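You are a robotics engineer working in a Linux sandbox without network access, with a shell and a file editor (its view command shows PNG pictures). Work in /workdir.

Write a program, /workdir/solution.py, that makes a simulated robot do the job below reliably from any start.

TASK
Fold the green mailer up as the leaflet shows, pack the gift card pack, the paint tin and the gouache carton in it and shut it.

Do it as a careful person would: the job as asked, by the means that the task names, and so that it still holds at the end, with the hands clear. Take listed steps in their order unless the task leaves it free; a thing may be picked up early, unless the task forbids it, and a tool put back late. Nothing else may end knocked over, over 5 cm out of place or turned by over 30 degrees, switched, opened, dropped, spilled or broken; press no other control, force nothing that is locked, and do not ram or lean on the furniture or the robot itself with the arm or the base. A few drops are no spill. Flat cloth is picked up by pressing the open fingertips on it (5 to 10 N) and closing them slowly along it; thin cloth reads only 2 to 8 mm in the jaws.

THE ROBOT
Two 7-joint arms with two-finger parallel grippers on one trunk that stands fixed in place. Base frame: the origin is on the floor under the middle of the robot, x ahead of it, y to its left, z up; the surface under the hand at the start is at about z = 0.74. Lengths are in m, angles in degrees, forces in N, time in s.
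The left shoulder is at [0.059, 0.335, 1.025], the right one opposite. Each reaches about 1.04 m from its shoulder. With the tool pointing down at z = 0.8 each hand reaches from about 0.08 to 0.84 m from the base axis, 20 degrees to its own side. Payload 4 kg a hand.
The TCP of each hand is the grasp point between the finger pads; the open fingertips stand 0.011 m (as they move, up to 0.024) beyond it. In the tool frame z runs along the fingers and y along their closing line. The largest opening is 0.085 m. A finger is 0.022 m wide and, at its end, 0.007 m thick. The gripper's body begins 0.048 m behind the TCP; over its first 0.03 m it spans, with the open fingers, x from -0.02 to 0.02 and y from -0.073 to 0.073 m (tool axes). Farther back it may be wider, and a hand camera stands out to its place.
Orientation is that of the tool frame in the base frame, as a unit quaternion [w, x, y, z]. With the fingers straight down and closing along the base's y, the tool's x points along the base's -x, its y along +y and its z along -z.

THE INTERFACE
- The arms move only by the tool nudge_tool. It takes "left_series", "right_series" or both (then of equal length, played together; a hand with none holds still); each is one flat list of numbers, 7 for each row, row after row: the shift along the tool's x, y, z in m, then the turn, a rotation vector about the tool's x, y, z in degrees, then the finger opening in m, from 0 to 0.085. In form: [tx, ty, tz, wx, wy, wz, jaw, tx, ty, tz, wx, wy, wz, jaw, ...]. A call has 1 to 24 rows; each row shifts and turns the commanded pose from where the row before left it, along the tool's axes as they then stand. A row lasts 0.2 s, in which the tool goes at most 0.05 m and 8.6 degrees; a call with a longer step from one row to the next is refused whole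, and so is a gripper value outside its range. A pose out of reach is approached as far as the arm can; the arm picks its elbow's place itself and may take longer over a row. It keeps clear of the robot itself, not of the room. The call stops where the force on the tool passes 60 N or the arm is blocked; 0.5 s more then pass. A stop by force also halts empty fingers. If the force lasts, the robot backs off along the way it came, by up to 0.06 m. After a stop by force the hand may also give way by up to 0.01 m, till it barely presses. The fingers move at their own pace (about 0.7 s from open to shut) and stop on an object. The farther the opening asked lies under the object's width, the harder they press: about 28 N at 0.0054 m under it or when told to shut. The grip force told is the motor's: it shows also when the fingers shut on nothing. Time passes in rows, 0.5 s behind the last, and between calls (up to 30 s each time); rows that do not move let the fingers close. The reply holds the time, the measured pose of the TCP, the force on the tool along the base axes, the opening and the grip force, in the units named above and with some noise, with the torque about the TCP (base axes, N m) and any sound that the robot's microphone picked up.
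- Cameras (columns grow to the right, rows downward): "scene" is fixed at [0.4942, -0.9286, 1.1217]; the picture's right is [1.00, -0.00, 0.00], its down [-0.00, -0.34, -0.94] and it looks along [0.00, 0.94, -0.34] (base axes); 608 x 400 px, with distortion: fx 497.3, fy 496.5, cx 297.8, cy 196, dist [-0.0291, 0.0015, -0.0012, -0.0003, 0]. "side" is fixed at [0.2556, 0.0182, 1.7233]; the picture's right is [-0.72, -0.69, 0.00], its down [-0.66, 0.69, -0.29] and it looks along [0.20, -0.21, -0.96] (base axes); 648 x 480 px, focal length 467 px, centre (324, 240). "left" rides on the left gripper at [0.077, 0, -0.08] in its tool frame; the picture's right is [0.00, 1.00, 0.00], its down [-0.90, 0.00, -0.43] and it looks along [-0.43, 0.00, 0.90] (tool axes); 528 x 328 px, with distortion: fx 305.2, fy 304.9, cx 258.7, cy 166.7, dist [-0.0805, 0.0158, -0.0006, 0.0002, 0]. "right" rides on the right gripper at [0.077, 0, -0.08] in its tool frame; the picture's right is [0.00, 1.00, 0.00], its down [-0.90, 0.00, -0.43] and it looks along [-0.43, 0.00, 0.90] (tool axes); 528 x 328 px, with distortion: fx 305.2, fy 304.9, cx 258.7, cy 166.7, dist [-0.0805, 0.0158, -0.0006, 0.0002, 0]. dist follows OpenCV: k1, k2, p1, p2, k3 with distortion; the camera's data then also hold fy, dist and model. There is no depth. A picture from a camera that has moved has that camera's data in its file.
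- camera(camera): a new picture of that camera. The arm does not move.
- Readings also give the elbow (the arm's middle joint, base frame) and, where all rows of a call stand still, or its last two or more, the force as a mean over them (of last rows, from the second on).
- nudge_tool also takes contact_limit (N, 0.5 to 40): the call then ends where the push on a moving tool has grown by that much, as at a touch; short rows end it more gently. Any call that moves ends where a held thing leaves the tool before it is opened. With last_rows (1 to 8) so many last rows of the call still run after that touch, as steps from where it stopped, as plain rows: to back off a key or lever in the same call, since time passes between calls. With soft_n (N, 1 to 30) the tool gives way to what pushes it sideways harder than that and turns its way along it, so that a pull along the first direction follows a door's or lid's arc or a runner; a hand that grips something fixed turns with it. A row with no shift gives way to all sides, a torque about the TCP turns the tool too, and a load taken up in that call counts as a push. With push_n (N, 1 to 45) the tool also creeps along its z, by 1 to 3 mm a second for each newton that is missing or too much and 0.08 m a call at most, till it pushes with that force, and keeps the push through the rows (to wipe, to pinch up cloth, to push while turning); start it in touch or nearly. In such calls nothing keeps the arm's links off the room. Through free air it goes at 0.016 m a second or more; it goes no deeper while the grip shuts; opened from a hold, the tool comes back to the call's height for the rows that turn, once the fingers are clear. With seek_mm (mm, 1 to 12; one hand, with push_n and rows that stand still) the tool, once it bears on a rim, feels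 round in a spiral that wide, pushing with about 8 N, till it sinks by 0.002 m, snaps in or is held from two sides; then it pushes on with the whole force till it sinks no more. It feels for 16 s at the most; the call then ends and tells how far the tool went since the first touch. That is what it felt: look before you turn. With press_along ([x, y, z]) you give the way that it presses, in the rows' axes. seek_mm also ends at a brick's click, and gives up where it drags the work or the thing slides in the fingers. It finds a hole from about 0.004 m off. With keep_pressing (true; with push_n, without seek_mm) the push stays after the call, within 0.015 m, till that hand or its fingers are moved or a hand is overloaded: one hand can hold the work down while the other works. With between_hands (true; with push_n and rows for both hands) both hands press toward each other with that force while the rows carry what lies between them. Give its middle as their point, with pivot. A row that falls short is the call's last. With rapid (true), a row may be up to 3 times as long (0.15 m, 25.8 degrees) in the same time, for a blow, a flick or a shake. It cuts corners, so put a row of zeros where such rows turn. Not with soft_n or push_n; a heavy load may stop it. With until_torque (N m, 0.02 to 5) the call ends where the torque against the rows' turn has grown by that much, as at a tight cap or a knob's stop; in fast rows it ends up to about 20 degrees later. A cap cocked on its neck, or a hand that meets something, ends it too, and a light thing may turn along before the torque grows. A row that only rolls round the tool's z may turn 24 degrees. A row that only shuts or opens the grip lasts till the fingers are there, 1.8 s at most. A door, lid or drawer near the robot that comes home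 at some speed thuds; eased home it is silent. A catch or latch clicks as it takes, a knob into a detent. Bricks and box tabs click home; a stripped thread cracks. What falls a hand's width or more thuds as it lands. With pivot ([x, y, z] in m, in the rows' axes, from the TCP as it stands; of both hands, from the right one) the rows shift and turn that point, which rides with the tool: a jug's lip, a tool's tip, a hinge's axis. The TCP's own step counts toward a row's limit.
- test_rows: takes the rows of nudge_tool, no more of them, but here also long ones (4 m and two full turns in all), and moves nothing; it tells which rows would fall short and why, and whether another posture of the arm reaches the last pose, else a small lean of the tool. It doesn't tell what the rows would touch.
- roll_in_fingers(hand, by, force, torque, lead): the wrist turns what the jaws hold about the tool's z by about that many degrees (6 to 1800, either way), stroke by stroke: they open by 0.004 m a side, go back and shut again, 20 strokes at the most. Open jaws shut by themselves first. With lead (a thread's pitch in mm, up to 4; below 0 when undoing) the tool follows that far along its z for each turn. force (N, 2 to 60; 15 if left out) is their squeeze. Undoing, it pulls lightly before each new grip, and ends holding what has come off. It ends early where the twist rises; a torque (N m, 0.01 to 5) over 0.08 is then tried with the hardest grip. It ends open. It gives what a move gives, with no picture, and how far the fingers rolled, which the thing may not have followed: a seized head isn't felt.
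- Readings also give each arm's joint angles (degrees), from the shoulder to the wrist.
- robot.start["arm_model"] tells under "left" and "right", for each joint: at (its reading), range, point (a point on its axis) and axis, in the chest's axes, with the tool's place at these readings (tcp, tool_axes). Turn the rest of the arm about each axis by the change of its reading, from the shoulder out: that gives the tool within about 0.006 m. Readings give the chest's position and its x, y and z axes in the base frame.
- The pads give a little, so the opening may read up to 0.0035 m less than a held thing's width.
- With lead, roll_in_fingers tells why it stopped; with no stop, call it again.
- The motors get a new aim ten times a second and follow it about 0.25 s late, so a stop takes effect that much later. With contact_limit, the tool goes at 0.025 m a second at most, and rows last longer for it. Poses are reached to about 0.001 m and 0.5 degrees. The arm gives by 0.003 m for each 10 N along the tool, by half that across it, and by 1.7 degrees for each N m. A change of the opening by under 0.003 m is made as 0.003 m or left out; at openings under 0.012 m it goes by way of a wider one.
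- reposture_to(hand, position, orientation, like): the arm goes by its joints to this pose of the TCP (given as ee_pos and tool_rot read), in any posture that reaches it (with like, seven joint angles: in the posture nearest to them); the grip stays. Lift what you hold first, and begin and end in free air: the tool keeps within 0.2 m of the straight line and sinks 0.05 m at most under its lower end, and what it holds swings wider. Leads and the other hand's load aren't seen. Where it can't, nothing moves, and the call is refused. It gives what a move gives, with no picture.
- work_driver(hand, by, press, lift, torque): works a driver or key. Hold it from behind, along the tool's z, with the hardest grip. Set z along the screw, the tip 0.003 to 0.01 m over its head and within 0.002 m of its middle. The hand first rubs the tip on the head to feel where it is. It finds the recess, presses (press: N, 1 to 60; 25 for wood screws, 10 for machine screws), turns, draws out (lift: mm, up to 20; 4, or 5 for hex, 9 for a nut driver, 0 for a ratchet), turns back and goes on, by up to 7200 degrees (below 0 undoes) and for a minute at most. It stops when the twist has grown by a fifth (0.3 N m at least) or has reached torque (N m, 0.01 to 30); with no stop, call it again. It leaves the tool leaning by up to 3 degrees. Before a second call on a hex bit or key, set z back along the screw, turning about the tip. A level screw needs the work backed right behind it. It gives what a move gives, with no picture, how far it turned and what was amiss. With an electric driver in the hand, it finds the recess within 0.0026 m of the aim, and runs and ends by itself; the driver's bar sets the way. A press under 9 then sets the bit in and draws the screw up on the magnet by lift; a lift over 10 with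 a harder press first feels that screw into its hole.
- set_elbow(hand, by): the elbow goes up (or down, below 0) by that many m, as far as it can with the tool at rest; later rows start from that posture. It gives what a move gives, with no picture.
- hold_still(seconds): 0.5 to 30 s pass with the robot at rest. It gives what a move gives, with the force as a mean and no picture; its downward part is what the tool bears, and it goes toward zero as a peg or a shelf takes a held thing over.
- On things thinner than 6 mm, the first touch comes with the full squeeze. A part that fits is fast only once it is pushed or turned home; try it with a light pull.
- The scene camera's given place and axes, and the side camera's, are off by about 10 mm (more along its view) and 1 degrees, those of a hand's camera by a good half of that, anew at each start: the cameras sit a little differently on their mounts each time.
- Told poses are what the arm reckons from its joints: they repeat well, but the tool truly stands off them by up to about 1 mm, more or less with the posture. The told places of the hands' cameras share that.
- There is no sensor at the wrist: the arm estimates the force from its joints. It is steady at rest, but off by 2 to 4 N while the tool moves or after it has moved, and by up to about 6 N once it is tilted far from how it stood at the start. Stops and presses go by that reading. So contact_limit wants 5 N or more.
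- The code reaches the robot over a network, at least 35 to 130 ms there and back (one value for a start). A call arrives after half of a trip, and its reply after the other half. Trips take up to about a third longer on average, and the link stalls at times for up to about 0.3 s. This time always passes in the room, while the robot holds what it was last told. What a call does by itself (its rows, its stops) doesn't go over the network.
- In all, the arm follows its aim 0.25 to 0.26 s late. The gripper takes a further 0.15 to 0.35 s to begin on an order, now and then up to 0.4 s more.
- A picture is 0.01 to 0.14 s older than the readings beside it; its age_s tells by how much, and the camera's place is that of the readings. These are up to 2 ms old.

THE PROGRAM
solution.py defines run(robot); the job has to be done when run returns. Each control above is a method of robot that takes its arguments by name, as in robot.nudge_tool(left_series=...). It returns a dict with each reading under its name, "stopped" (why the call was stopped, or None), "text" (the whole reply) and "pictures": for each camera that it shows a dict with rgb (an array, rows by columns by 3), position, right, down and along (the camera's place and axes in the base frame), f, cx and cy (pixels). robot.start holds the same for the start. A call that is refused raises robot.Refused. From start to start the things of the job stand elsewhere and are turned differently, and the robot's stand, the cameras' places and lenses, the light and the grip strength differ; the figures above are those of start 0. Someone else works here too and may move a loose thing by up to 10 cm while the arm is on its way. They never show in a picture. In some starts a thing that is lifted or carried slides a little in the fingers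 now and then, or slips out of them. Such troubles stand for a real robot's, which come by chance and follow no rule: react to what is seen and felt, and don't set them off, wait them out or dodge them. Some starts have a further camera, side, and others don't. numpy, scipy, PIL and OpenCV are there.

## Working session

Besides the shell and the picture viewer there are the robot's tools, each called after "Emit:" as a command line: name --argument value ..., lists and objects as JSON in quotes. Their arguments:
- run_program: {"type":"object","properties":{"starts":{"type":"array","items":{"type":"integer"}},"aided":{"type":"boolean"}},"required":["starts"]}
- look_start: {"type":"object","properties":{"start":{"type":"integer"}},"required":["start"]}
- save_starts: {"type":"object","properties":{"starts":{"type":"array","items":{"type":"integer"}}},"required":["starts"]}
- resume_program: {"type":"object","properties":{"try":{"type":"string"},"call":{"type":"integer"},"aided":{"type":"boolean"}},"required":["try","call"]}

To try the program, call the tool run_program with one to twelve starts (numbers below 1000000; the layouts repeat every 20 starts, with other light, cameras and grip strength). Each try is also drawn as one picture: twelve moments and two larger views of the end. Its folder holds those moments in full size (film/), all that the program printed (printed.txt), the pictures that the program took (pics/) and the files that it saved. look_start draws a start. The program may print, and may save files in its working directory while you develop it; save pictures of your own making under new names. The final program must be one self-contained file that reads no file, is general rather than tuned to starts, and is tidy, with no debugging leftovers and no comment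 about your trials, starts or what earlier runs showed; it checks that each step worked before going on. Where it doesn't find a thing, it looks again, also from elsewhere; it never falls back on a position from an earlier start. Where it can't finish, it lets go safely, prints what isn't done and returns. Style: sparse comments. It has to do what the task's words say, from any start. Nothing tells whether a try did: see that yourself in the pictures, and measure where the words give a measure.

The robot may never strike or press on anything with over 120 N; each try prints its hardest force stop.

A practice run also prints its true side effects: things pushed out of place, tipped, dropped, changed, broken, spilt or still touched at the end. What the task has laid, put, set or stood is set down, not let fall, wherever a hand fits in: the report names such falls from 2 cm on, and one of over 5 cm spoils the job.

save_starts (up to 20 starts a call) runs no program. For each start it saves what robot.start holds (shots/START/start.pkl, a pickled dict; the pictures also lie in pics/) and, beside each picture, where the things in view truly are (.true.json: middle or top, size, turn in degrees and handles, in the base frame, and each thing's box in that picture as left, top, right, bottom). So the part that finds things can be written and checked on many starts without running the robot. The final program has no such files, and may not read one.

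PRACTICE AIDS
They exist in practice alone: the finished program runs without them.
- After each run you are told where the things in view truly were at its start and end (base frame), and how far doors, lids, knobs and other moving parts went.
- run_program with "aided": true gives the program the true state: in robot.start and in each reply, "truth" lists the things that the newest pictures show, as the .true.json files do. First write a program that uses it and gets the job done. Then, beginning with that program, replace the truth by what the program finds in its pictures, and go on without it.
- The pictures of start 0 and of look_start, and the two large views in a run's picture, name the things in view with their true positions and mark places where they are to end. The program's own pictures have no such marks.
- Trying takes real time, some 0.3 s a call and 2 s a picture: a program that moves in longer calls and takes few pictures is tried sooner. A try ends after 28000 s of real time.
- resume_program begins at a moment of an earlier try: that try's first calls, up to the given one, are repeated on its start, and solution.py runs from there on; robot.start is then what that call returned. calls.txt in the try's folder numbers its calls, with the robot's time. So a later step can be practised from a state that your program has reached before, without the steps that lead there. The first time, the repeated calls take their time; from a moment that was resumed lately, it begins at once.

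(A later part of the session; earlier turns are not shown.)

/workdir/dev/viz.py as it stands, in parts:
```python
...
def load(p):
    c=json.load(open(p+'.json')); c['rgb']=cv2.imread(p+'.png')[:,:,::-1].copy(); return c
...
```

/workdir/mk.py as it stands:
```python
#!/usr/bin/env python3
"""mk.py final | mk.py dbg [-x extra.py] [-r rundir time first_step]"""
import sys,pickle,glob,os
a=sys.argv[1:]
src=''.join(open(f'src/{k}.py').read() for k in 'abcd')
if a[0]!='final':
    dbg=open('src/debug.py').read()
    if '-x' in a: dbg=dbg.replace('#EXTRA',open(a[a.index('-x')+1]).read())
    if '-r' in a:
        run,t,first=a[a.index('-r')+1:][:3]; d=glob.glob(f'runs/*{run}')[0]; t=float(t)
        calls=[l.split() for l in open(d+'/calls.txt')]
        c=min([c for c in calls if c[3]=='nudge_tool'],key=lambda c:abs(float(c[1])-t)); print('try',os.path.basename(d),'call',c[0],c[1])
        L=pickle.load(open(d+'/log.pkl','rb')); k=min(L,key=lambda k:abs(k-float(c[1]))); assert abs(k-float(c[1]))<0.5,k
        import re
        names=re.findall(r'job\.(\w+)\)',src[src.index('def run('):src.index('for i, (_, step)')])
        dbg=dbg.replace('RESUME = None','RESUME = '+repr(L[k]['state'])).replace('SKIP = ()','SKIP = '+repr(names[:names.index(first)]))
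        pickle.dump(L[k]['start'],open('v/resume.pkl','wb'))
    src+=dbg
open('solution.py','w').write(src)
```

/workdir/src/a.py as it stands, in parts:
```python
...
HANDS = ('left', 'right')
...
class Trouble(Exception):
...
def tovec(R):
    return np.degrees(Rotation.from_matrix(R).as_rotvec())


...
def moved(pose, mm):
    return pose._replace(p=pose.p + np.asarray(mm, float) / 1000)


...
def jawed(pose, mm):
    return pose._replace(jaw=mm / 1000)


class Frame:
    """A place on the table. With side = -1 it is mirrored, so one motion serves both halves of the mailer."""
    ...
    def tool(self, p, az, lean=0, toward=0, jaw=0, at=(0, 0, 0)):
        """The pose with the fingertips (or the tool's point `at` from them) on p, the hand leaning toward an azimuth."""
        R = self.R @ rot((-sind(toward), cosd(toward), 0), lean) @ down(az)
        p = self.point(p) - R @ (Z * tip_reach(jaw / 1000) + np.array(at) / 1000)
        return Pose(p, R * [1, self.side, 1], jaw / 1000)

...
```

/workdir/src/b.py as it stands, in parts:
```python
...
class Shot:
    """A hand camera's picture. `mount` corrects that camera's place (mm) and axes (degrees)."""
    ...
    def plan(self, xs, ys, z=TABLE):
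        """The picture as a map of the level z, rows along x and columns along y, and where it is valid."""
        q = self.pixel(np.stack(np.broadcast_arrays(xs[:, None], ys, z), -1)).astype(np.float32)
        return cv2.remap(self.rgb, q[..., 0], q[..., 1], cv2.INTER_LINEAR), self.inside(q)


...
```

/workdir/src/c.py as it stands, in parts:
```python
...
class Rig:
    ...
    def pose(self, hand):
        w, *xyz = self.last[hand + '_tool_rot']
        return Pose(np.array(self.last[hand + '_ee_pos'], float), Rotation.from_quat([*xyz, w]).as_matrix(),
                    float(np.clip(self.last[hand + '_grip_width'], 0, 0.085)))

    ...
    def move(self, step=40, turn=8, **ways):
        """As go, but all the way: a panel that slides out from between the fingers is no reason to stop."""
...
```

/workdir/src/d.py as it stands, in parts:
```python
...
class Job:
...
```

```bash
cd /workdir; python3 - <<'E'
import pickle,numpy as np
for d in ('runs/050_start14',):
    L=pickle.load(open(d+'/log.pkl','rb'))
    for t in sorted(L):
        s=L[t]['start']
        if t>340 or int(t)%20==0: print(t,s['left_elbow'],s['left_joint angles'],np.round(s['left_ee_pos'],2))
print(L[419.0]['start']['text'])
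E
grep -n "NOTE" -A1 runs/047_start14/trace.txt runs/047_start11/trace.txt | cut -c1-250 | head -20; grep -n "l \[.*e=\|l e=" runs/047_start14/trace.txt | head -24 | cut -c1-170
```

```text
200.0 [0.2829, 0.09, 1.2889] [48.1, 51.5, -18.6, 75.3, 17.4, 56.2, 19.8] [ 0.36 -0.16  0.8 ]
200.9 [0.2831, 0.0899, 1.2878] [48.1, 51.5, -18.6, 75.3, 17.4, 56.2, 19.8] [ 0.36 -0.16  0.8 ]
220.6 [0.4571, 0.262, 1.1471] [10.7, 73.7, -47.0, 83.8, -23.7, 8.7, 3.7] [ 0.5  -0.23  0.77]
280.6 [0.2131, -0.0219, 1.1971] [67.4, 65.5, 18.7, 47.3, -18.4, 69.1, -52.5] [ 0.38 -0.26  0.78]
320.7 [0.2431, 0.0701, 1.2999] [55.8, 49.1, -2.6, 78.3, 2.7, 52.6, 30.5] [ 0.37 -0.15  0.8 ]
340.1 [0.243, 0.0701, 1.301] [55.8, 49.0, -2.7, 78.4, 2.7, 52.5, 30.5] [ 0.37 -0.15  0.8 ]
342.3 [0.243, 0.0701, 1.301] [55.9, 49.1, -2.7, 78.2, 2.8, 52.8, 30.7] [ 0.37 -0.15  0.8 ]
345.9 [0.2427, 0.07, 1.2998] [55.9, 49.1, -2.7, 78.2, 2.8, 52.8, 30.6] [ 0.37 -0.15  0.8 ]
347.3 [0.2427, 0.07, 1.2998] [55.9, 49.1, -2.7, 78.2, 2.8, 52.7, 30.7] [ 0.37 -0.15  0.8 ]
348.4 [0.2289, 0.093, 1.329] [55.6, 43.7, -3.3, 74.5, 2.8, 61.7, 30.6] [ 0.37 -0.15  0.87]
351.8 [0.1951, 0.2249, 1.4088] [39.5, 23.9, 8.4, 107.3, -30.8, 42.3, -10.4] [ 0.4  -0.    0.91]
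355.4 [0.1951, 0.2249, 1.4088] [39.5, 23.8, 8.3, 107.3, -30.8, 42.2, -10.3] [ 0.4  -0.    0.91]
357.1 [0.1951, 0.2261, 1.4091] [39.5, 23.8, 8.3, 107.4, -30.8, 42.2, -10.3] [ 0.4  -0.    0.91]
358.7 [0.1951, 0.2261, 1.4091] [39.5, 23.8, 8.3, 107.3, -30.8, 42.2, -10.3] [ 0.4  -0.    0.91]
360.9 [0.184, 0.277, 1.4232] [25.5, 18.6, 8.7, 116.1, -32.2, 44.0, 5.9] [0.4  0.11 0.91]
364.7 [0.3911, 0.2491, 1.2719] [14.6, 54.2, -8.9, 52.2, -21.2, 91.6, 67.1] [0.54 0.02 0.93]
367.3 [0.3892, 0.2359, 1.2701] [16.9, 54.5, -8.1, 60.9, -22.5, 82.4, 69.2] [0.51 0.   0.88]
368.4 [0.3892, 0.2359, 1.2701] [16.9, 54.5, -8.1, 61.0, -22.5, 82.4, 69.2] [0.51 0.   0.88]
372.6 [0.286, 0.0432, 1.2339] [52.8, 59.7, 31.7, 43.3, -22.1, 98.5, -68.5] [ 0.49 -0.06  0.89]
375.2 [0.2792, 0.154, 1.338] [39.9, 41.6, 13.5, 76.0, -22.2, 68.2, 2.8] [ 0.48 -0.02  0.89]
377.5 [0.2691, 0.172, 1.354] [38.3, 38.3, 13.9, 68.8, -20.4, 78.4, 0.9] [ 0.49 -0.01  0.96]
379.5 [0.2691, 0.172, 1.354] [38.3, 38.3, 13.9, 68.8, -20.5, 78.4, 0.9] [ 0.49 -0.01  0.96]
384.8 [0.3831, 0.172, 1.2431] [26.9, 58.5, 17.2, 47.1, -67.9, 87.9, -108.4] [ 0.59 -0.14  0.98]
387.3 [0.3781, 0.1478, 1.231] [30.7, 60.5, 16.1, 49.2, -68.4, 82.3, -107.4] [ 0.57 -0.18  0.95]
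388.5 [0.3781, 0.1478, 1.231] [30.7, 60.5, 16.1, 49.2, -68.4, 82.3, -107.4] [ 0.57 -0.18  0.95]
394.1 [0.4178, 0.1831, 1.1899] [23.3, 67.5, -39.3, 121.1, 2.7, -83.9, -60.6] [ 0.49 -0.18  0.91]
396.7 [0.3569, 0.2922, 1.32] [8.6, 46.1, -47.4, 101.5, -34.7, -6.9, -72.3] [ 0.52 -0.18  0.95]
398.9 [0.3169, 0.3412, 1.3581] [-0.8, 38.3, -52.8, 108.6, -35.2, -3.6, -73.1] [ 0.49 -0.13  0.99]
402.5 [0.3622, 0.3089, 1.3171] [5.4, 46.6, -40.7, 70.9, -1.1, 62.4, -33.6] [ 0.52 -0.06  0.96]
406.2 [0.449, 0.489, 1.0431] [-20.8, 88.3, -76.4, 86.4, 16.2, 36.1, 52.5] [ 0.52 -0.07  0.86]
409.4 [0.4672, 0.4349, 1.0481] [-13.1, 87.7, -75.9, 83.6, 15.4, 31.9, 50.5] [ 0.51 -0.13  0.87]
411.0 [0.4709, 0.4201, 1.044] [-10.9, 88.2, -75.9, 80.9, 15.2, 32.4, 50.5] [ 0.52 -0.15  0.86]
412.7 [0.471, 0.4179, 1.041] [-10.7, 88.6, -76.1, 79.6, 15.2, 33.4, 51.0] [ 0.52 -0.15  0.86]
415.6 [0.471, 0.4179, 1.041] [-10.7, 88.6, -76.1, 79.6, 15.2, 33.5, 51.0] [ 0.52 -0.15  0.86]
418.0 [0.4461, 0.496, 1.0471] [-21.8, 87.8, -76.2, 87.6, 15.3, 36.4, 53.3] [ 0.51 -0.06  0.86]
419.0 [0.4459, 0.4951, 1.0621] [-21.8, 85.8, -75.1, 88.4, 14.4, 35.5, 50.6] [ 0.51 -0.06  0.87]
420.6 [0.446, 0.4951, 1.0609] [-21.8, 85.8, -75.1, 88.4, 14.5, 35.5, 50.6] [ 0.51 -0.06  0.87]
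421.8 [0.4451, 0.4951, 1.0621] [-21.8, 85.8, -75.6, 88.5, 14.0, 37.7, 50.9] [ 0.5  -0.06  0.87]
422.9 [0.4451, 0.4951, 1.0621] [-21.8, 85.8, -75.6, 88.5, 14.0, 37.7, 51.0] [ 0.5  -0.06  0.87]
424.7 [0.4451, 0.4951, 1.0621] [-21.8, 85.8, -75.6, 88.5, 14.0, 37.7, 51.0] [ 0.5  -0.06  0.87]
time: 419.0
left_ee_pos: [0.5115, -0.062, 0.8665]
left_tool_rot: [0.509, 0.685, -0.477, 0.212]
left_contact_force: [2.3, 0.9, -2.9]
left_ft_torque: [-0.37, 0.24, -0.06]
left_grip_width: 0.0387
left_grip_force: 0.1
left_joint angles: [-21.8, 85.8, -75.1, 88.4, 14.4, 35.5, 50.6]
left_elbow: [0.4459, 0.4951, 1.0621]
right_ee_pos: [0.3868, -0.2846, 0.8009]
right_tool_rot: [0.002, 0.707, -0.707, 0.002]
right_contact_force: [-0.7, -0.5, 0.8]
right_ft_torque: [0.1, -0.24, -0.02]
right_grip_width: 0.0029
right_grip_force: 16.5
right_joint angles: [4.0, 28.4, -5.2, 126.9, 6.5, 25.0, -104.4]
right_elbow: [0.2591, -0.3219, 1.395]
left joints allow a turn about the tool's z of: [160.0, -280.0]
right joints allow a turn about the tool's z of: [150.0, -350.0]
the left upper arm leant on something, up to 17 N
chest position: [0.0001, 0.0001, 1.0247]
chest axes: [[1.0, 0.0, 0.0], [0.0, 1.0, 0.0001], [0.0, -0.0001, 1.0]]
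stops so far: 1
stopped in row 2 (left hand): the arm was blocked; the commanded pose is now the measured one
runs/047_start14/trace.txt:85: NOTE 104 ['stopped in row 3 (right hand): the held thing left the tool; the commanded pose is now the measured one']
runs/047_start14/trace.txt-86-[104] t=186.9 roll_side:700 | l w=2.9 | r [69 -5 40] w=39.2 | box -2,0,0 bw=83 rbe=-56 riw=42
--
runs/047_start11/trace.txt:77: NOTE 93 ['stopped in row 3 (right hand): the held thing left the tool; the commanded pose is now the measured one']
runs/047_start11/trace.txt-78-[93] t=191.8 roll_side:700 | l w=2.9 | r [69 -5 41] w=40.7 | box 0,0,0 bw=85 riw=26 rwt=97
--
runs/047_start11/trace.txt:80: NOTE 95 ['stopped in row 3 (right hand): the held thing left the tool; the commanded pose is now the measured one']
runs/047_start11/trace.txt-81-[95] t=194.6 roll_side:700 | l w=2.9 | r [72 -6 29] w=35.6 | box 1,-0,0 bw=86 riw=43 rwt=98
--
runs/047_start11/trace.txt:83: NOTE 97 ['stopped in row 3 (right hand): the held thing left the tool; the commanded pose is now the measured one']
runs/047_start11/trace.txt-84-[97] t=197.5 roll_side:700 | l w=2.9 | r [75 -5 20] w=29.7 | box 0,0,0 bw=86 riw=55 rwt=99
10:[21] t=35.9 slide_to_edge:565 | l [-119 -40 3] e=[1 -1 5] F=[2 -2 5] w=0.0 | r [120 41 5] e=[-1 0 5] F=[2 -1 13] w=0.0 | box -0,2,-0 
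11:[23] t=42.2 slide_to_edge:567 | l [74 -113 3] e=[-1 0 5] F=[-1 -2 5] w=0.0 | r [82 139 5] e=[0 0 5] F=[4 0 11] w=0.0 | box 63,10,60 
18:[32] t=50.3 slide_to_edge:565 | l [-120 -10 3] e=[0 -1 5] F=[-3 -3 6] w=0.0 | r [120 9 5] e=[0 1 5] F=[0 -3 12] w=0.0 | box 0,2,-0 
19:[33] t=52.0 slide_to_edge:567 | l [-106 -36 3] e=[-1 2 5] w=0.0 | r [127 17 5] e=[-2 -1 5] F=[-1 -4 12] w=0.0 | box 8,-4,6 
26:[42] t=59.6 slide_to_edge:565 | l [-120 -4 3] e=[-1 -2 5] F=[-3 -2 6] w=0.0 | r [120 4 5] e=[0 1 5] F=[1 -3 12] w=0.0 | box 1,1,-0 
27:[43] t=60.6 slide_to_edge:567 | l [-117 -12 3] e=[-1 2 5] w=0.0 | r [121 4 5] e=[-2 1 5] F=[-2 -5 12] w=0.0 | box 1,0,1 
34:[52] t=67.9 slide_to_edge:565 | l [-119 -3 3] e=[0 -2 5] F=[-2 -1 5] w=0.0 | r [120 2 5] e=[0 0 5] F=[1 -3 12] w=0.0 | box 1,1,-0 
35:[53] t=68.9 slide_to_edge:567 | l [-118 -7 3] e=[-1 2 5] w=0.0 | r [121 2 5] e=[-1 0 5] F=[-1 -3 13] w=0.0 | box 1,1,-0 
41:[60] t=78.6 raise_front:585 | l [-62 -86 2] w=70.1 | r [-56 42 4] e=[-1 0 5] F=[1 -3 10] w=0.0 | box 0,1,-1 
42:[61] t=80.0 raise_front:587 | l [-62 -79 2] w=70.1 | r e=[-1 0 5] F=[1 -3 10] w=0.0 | box 0,1,-1 
43:[62] t=85.4 raise_front:588 | l [-62 -34 64] e=[0 -2 3] w=70.7 | r e=[-1 4 5] F=[-1 3 9] w=0.0 | box 0,5,0 tilt 1 fw=69
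44:[63] t=88.5 raise_front:589 | l [-63 -57 41] w=14.7 | r e=[-1 3 5] F=[-1 3 9] w=0.0 | box 0,5,-1 tilt 1 fw=71
45:[64] t=89.8 raise_front:590 | l [-62 -62 39] e=[0 1 3] w=3.2 | r e=[-1 3 5] F=[-2 1 9] w=0.0 | box 0,4,-1 fw=73
46:[65] t=91.0 raise_front:592 | l e=[0 0 3] w=3.2 | r [-15 82 81] w=0.0 | box 0,2,0 fw=74
47:[66] t=92.4 carry:610 | l [-69 -97 39] e=[0 -1 3] w=3.2 | box -8,-30,1 fw=73
48:[67] t=93.6 bend_back:623 | l [-62 -55 41] e=[0 -1 4] w=3.2 | r [84 161 100] w=0.0 | box 0,0,0 
49:[68] t=94.7 bend_back:624 | l e=[0 -1 4] w=3.2 | r [43 140 15] w=0.0 | box 0,0,0 
50:[69] t=95.9 bend_back:625 | l e=[0 -1 4] w=3.2 | r [44 140 6] F=[0 -3 6] w=0.0 | box 0,0,0 
51:[70] t=98.5 bend_back:627 | l [-60 80 148] e=[2 -3 6] F=[1 -6 5] w=4.5 | r e=[0 2 3] F=[0 2 6] w=0.0 | box 1,72,-2 tilt 87 fw=16
52:[71] t=101.5 bend_back:628 | l [-60 81 149] e=[2 -3 7] F=[1 -6 5] w=4.5 | r e=[0 2 3] F=[0 2 6] w=0.0 | box 1,72,-2 tilt 87 fw=15
53:[72] t=103.1 bend_back:629 | l [-61 -5 131] w=3.2 | r e=[-2 1 3] F=[0 -1 8] w=0.0 | box 1,35,0 tilt 47 bw=38 fw=38 l=9
55:[74] t=107.2 bend_back:632 | l [-62 -45 40] e=[0 0 4] w=3.2 | box 0,0,0 bw=40 fw=104 l=7
56:[75] t=111.4 carry:610 | l [-121 91 40] e=[-1 -2 4] F=[-3 -3 7] w=3.2 | r [300 111 149] w=0.0 | box -71,34,-84 bw=40 fw=105 l=7
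57:[76] t=113.6 raise_back:646 | l e=[1 -1 4] F=[3 -2 7] w=3.2 | r [0 138 39] w=0.0 | box 1,-1,1 bw=42 fw=105 l=7
```

View /workdir/runs/050_start14/film.png

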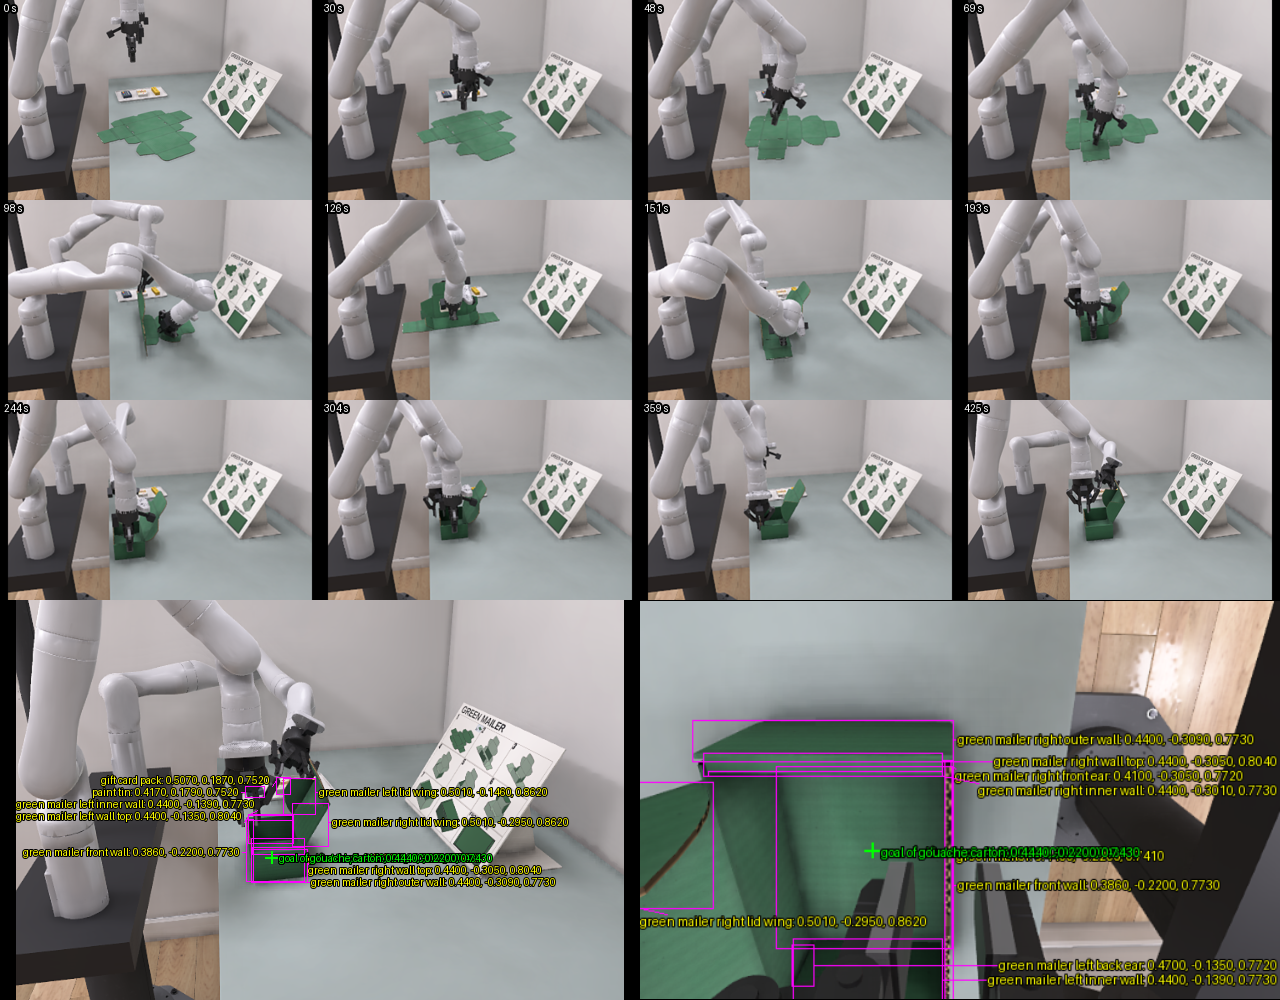

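```bash
cd /workdir; python3 - <<'E'
import pickle,numpy as np,glob
exec(open('src/a.py').read())
for d in ('runs/047_start14','runs/047_start11','runs/047_start3'):
    L=pickle.load(open(d+'/log.pkl','rb')); print(d)
    for t in sorted(L)[:5]+sorted(L)[30:70:10]:
        s=L[t]['start']; c=L[t]['state']['cmd']; o=f'{t:6.1f}'
        for h in HANDS:
            w,*xyz=s[h+'_tool_rot']; R=Rotation.from_quat([*xyz,w]).as_matrix()
            o+=f"  {h[0]} e={np.round((np.array(s[h+'_ee_pos'])-c[h][0])*1000,1)} r={np.round(tovec(R@np.array(c[h][1]).T),2)}"
        print(o)
L=pickle.load(open(glob.glob('runs/043*/log.pkl')[0],'rb'))
print(max((L[t]['start']['left_elbow'][1],t) for t in L), min((L[t]['start']['right_elbow'][1],t) for t in L))
E
head -4 runs/047_start14/calls.txt | cut -c1-400; ls runs/047_start14
```

```text
runs/047_start14
   5.8  l e=[-0.3  0.3  0.2] r=[0.   0.   0.11]  r e=[ 0.2  0.1 -0.5] r=[-0.23  0.11  0.11]
  14.3  l e=[0.  0.5 0.3] r=[-0.08  0.41 -0.  ]  r e=[-0.1  0.1 -0.4] r=[ 0.08 -0.08  0.16]
  20.6  l e=[-0.3  1.   0. ] r=[0.   0.16 0.08]  r e=[ 0.1  0.4 -0.1] r=[ 0.08  0.24 -0.08]
  30.4  l e=[-0.7  0.8  0.2] r=[-0.18  0.18  0.02]  r e=[ 0.5  0.1 -0.3] r=[ 0.18 -0.18  0.09]
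  33.2  l e=[-0.   0.8  0.1] r=[-0.19  0.08  0.01]  r e=[ 0.4  0.8 -0.1] r=[-0.11 -0.18  0.13]
  78.6  l e=[-0.9  0.2  1.9] r=[0.04 0.3  0.32]  r e=[0.2 1.  4.8] r=[ 0.31 -0.1   0.22]
  98.5  l e=[-3.2 -1.6  6.3] r=[-0.04  0.74 -0.57]  r e=[2.4 0.3 2.8] r=[ 0.2  -0.52  0.13]
 126.2  l e=[-0.8  3.6  4. ] r=[ 0.26 -0.03 -0.12]  r e=[-0.  -1.3 10.3] r=[ 0.68 -0.4   0.24]
 159.2  l e=[-0.5  0.7  3.6] r=[ 0.57 -0.08  0.4 ]  r e=[ 1.2  0.2 -0.3] r=[ 0.21 -0.36  0.21]
runs/047_start11
  20.9  l e=[-1.5 -0.2 -0.4] r=[ 0.23 -0.11 -0.23]  r e=[0.4 0.1 0. ] r=[-0.   -0.11 -0.34]
  29.4  l e=[-1.   0.  -0.7] r=[ 0.32  0.   -0.16]  r e=[0.5 0.4 0.3] r=[-0.    0.16 -0.16]
  35.8  l e=[-0.8  0.4  0.6] r=[ 0.24 -0.08 -0.16]  r e=[1.  0.2 0.2] r=[ 0.41  0.24 -0.16]
  45.9  l e=[-1.1  2.2 -1. ] r=[0.44 0.14 0.06]  r e=[0.4 0.6 0.3] r=[ 0.11 -0.03  0.09]
  47.9  l e=[-1.4  1.8 -0.3] r=[ 0.21 -0.08 -0.21]  r e=[0.1 1.1 0. ] r=[ 0.34  0.07 -0.14]
  96.5  l e=[-1.7  2.1  0.5] r=[ 0.2  -0.27 -0.3 ]  r e=[0.5 1.6 0.8] r=[0.   0.21 0.03]
 118.5  l e=[-1.1  2.   1.1] r=[ 0.3   0.07 -0.14]  r e=[0.2 1.9 0.3] r=[-0.05  0.1   0.09]
 151.7  l e=[-1.3  2.5  0.8] r=[ 0.49 -0.16  0.08]  r e=[0.7 2.  0.3] r=[0.1  0.16 0.2 ]
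 177.9  l e=[-1.   2.6 -0.2] r=[ 0.63 -0.07  0.09]  r e=[0.7 2.5 1.9] r=[-0.1  -0.06  0.1 ]
runs/047_start3
   5.9  l e=[ 0.   0.1 -0.8] r=[0. 0. 0.]  r e=[-0.2  0.4  0.2] r=[-0.11  0.    0.  ]
  14.4  l e=[ 0.6 -0.4 -0.6] r=[-0.    0.16 -0.08]  r e=[0.4 0.2 0.4] r=[0.16 0.   0.16]
  20.8  l e=[ 0.2  0.  -0.4] r=[ 0.16 -0.    0.16]  r e=[-0.5  0.6  0.6] r=[0.   0.16 0.16]
  30.7  l e=[ 0.5  0.4 -1.1] r=[0.11 0.03 0.02]  r e=[-0.4  0.7  1.2] r=[0.25 0.04 0.31]
  32.5  l e=[ 0.6  0.3 -0.2] r=[ 0.08  0.05 -0.1 ]  r e=[0.5 1.4 0.8] r=[ 0.3  -0.09  0.17]
  80.0  l e=[ 1.9  1.2 -0.4] r=[-0.08 -0.3  -0.08]  r e=[0.1 2.5 2.9] r=[0.26 0.24 0.18]
 110.7  l e=[1.3 3.8 0.3] r=[ 0.39 -0.28 -0.31]  r e=[-0.4  3.3  9.5] r=[ 0.45 -0.11  0.45]
 144.4  l e=[1.3 1.  0.2] r=[ 0.16 -0.16  0.08]  r e=[0.4 1.3 2.1] r=[-0.05 -0.1   0.21]
 162.1  l e=[ 1.6  0.8 -0.4] r=[0.08 0.08 0.32]  r e=[-0.1  1.7  2.6] r=[0.11 0.09 0.14]
(0.5051, 184.5) (-0.655, 115.2)
1 1.2 s reposture_to
2 3.8 s reposture_to
3 5.8 s nudge_tool
4 5.8 s camera
calls.txt
film
film.png
log.pkl
pics
printed.txt
solution.py
trace.txt
```

```bash
cd /workdir; python3 - <<'E'
import cv2,numpy as np
ims=[cv2.resize(cv2.imread(f'shots/{i}/pics/000_scene.png'),(304,200)) for i in range(20)]
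cv2.imwrite('v/scenes.png',np.vstack([np.hstack(ims[i:i+4]) for i in range(0,20,4)]))
E
```

```text
(no output)
```

View /workdir/v/scenes.png

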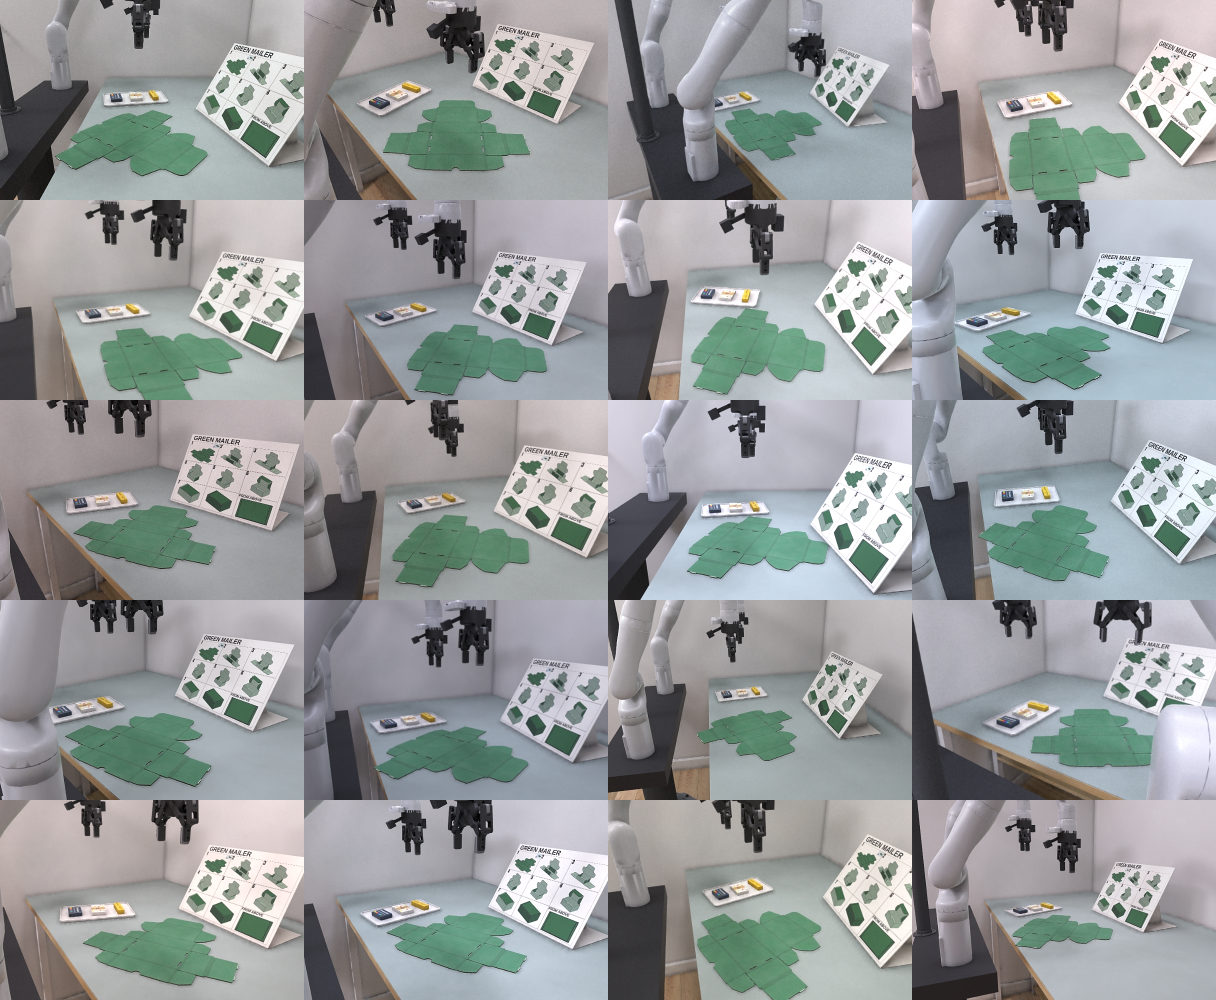

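```bash
cd /workdir; cat > x/drift.py <<'E'
def _sv(self):
    g=self.rig
    def rep(tag):
        g.move(left=[g.aim['left']]*4)
        p=g.pose('left'); c=g.aim['left']; print(tag,np.round((p.p-c.p)*1000,1),np.round(tovec(p.R@c.R.T),2))
    F=Frame(0.45,0.0,-90); home=F.tool((0,0,150),100,jaw=0)
    g.move(left=home); rep('start')
    for k in range(3):
        g.move(step=0.04,left=moved(g.aim['left'],(0.9,0.9,0.9)))
    rep('tiny')
    for k in range(3):
        g.move(step=7,left=F.tool((-50,33,110),40,25,150)); g.move(left=home); rep('turns')
    for k in range(3):
        g.move(left=F.tool((0,0,15),100)); g.move(step=5,left=F.tool((0,0,-4),100)); g.move(left=[g.aim['left']]*2); g.move(left=[g.aim['left']]*2); g.move(left=home); rep('press')
    for k in range(2):
        for j in (85,0,40,0): g.move(left=jawed(home,j))
        rep('jaw')
    for k in range(2):
        for j in range(4): g.move(right=moved(g.aim['right'],(0,0,10*(-1)**j)))
        rep('other')
    raise Trouble('x')
Job.survey=_sv
Job.withdraw=lambda s:None
E
./mk.py dbg -x x/drift.py; python3 - <<'E'
import pickle,numpy as np,cv2
exec(open('src/a.py').read()+open('src/b.py').read())
out=[]
for i in range(20):
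    st=pickle.load(open(f'shots/{i}/start.pkl','rb')); s=Shot(st['pictures']['scene'],np.zeros(6))
    im,ok=s.plan(np.arange(1.0,0.2,-0.004),np.arange(0.75,0.25,-0.004)); im=np.uint8(im*ok[...,None])
    for y in (0.5,0.55,0.6): im[::6,int(round((0.75-y)/0.004))]=(255,0,0)
    out.append(im[...,::-1])
cv2.imwrite('v/walls.png',np.vstack([np.hstack(out[:10]),np.hstack(out[10:])]))
E
```

```text
(no output)
```

Emit:
run_program --starts '[14]' --aided true

```text
start 14: the program ran to its end; ended at 105 s after 56 calls; force stops 0; side effects: none; picture: runs/051_start14/film.png
truly, at the start (base frame, m): green mailer middle [0.484, -0.192, 0.741], turned -160.0 degrees; gift card pack middle [0.507, 0.187, 0.752], turned -87.0 degrees; green mailer inside top [0.485, -0.195, 0.743], turned -160.0 degrees; paint tin middle [0.417, 0.179, 0.752], turned -82.0 degrees; gouache carton middle [0.589, 0.195, 0.753], turned -83.0 degrees; green mailer front wall middle [0.455, -0.111, 0.741], turned to 0.0 degrees (shut 90.0, open 0.0); goods tray middle [0.502, 0.187, 0.745], turned -85.0 degrees; green mailer right front ear middle [0.353, -0.149, 0.741], turned to -0.0 degrees (shut 90.0, open 0.0); green mailer right outer wall middle [0.371, -0.232, 0.741], turned to -0.0 degrees (shut 90.0, open 0.0); green mailer right wall top middle [0.338, -0.244, 0.741], turned to -0.0 degrees (shut 90.0, open 0.0); green mailer left front ear middle [0.558, -0.076, 0.741], turned to -0.0 degrees (shut 90.0, open 0.0); green mailer back wall middle [0.513, -0.272, 0.741], turned to -0.0 degrees (shut 90.0, open 0.0); green mailer left outer wall middle [0.597, -0.151, 0.741], turned to -0.0 degrees (shut 90.0, open 0.0); green mailer right back ear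 middle [0.41, -0.307, 0.741], turned to 0.0 degrees (shut 90.0, open 0.0); green mailer right inner wall middle [0.306, -0.255, 0.741], turned to -0.0 degrees (shut 90.0, open 0.0); green mailer left wall top middle [0.63, -0.139, 0.741], turned to 0.0 degrees (shut 90.0, open 0.0)
truly, at the end (base frame, m): green mailer middle [0.484, -0.192, 0.741], turned -160.0 degrees; gift card pack middle [0.507, 0.187, 0.752], turned -87.0 degrees; green mailer inside top [0.485, -0.195, 0.743], turned -160.0 degrees; paint tin middle [0.417, 0.179, 0.752], turned -82.0 degrees; gouache carton middle [0.589, 0.195, 0.753], turned -83.0 degrees; green mailer front wall middle [0.455, -0.111, 0.741], turned to 0.0 degrees (shut 90.0, open 0.0); green mailer left front ear middle [0.558, -0.076, 0.741], turned to -0.0 degrees (shut 90.0, open 0.0); green mailer right front ear middle [0.353, -0.149, 0.741], turned to -0.0 degrees (shut 90.0, open 0.0); goods tray middle [0.502, 0.187, 0.745], turned -85.0 degrees; green mailer left outer wall middle [0.597, -0.151, 0.741], turned to -0.0 degrees (shut 90.0, open 0.0); green mailer left wall top middle [0.63, -0.139, 0.741], turned to 0.0 degrees (shut 90.0, open 0.0); green mailer right outer wall middle [0.371, -0.232, 0.741], turned to -0.0 degrees (shut 90.0, open 0.0); green mailer left inner wall middle [0.662, -0.128, 0.741], turned to 0.0 degrees (shut 90.0, open 0.0); green mailer right wall top middle [0.338, -0.244, 0.741], turned to -0.0 degrees (shut 90.0, open 0.0); green mailer back wall middle [0.513, -0.272, 0.741], turned to -0.0 degrees (shut 90.0, open 0.0); green mailer left back ear middle [0.615, -0.234, 0.741], turned to 0.0 degrees (shut 90.0, open 0.0)
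truly, parts that move: green mailer front wall turns from 90 (shut) to 0 (open) degrees: 0 at the start, 0 to 0 on the way, 0 at the end; green mailer right front ear turns from 90 (shut) to 0 (open) degrees: -0 at the start, -0 to -0 on the way, -0 at the end; green mailer right outer wall turns from 90 (shut) to 0 (open) degrees: -0 at the start, -0 to -0 on the way, -0 at the end; green mailer right wall top turns from 90 (shut) to 0 (open) degrees: -0 at the start, -0 to -0 on the way, -0 at the end; green mailer left front ear turns from 90 (shut) to 0 (open) degrees: -0 at the start, -0 to -0 on the way, -0 at the end; green mailer back wall turns from 90 (shut) to 0 (open) degrees: -0 at the start, -0 to -0 on the way, -0 at the end; green mailer left outer wall turns from 90 (shut) to 0 (open) degrees: -0 at the start, -0 to -0 on the way, -0 at the end; green mailer right back ear turns from 90 (shut) to 0 (open) degrees: 0 at the start, 0 to 0 on the way, 0 at the end
start [-0.5  0.2  1.4] [ 0.22  0.13 -0.36]
tiny [-3.2 -2.5 -1.4] [ 0.22  0.13 -0.36]
turns [-3.1 -2.5 -1.3] [ 0.02 -0.23 -0.24]
turns [-3.4 -2.2 -0.9] [ 0.11  0.01 -0.24]
turns [-4.  -2.3 -0.9] [-0.34 -0.03 -0.36]
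press [-3.8 -2.5 -1.5] [-0.34 -0.03 -0.36]
press [-3.7 -2.4 -1.8] [-0.23 -0.02 -0.36]
press [-3.5 -2.4 -0.8] [ 0.    0.   -0.36]
jaw [-4.  -2.6 -1.2] [-0.11 -0.01 -0.36]
jaw [-4.  -2.6 -1.2] [-0.11 -0.01 -0.36]
other [-4.  -2.6 -1.1] [-0.11 -0.01 -0.36]
other [-4.  -2.6 -1.1] [-0.11 -0.01 -0.36]
Stopped, as x. Not done: find the blank; raise the front wall; raise the back wall; roll the right side; roll the left side; fold the lid's wings and flap; pack the goods; shut the lid
```

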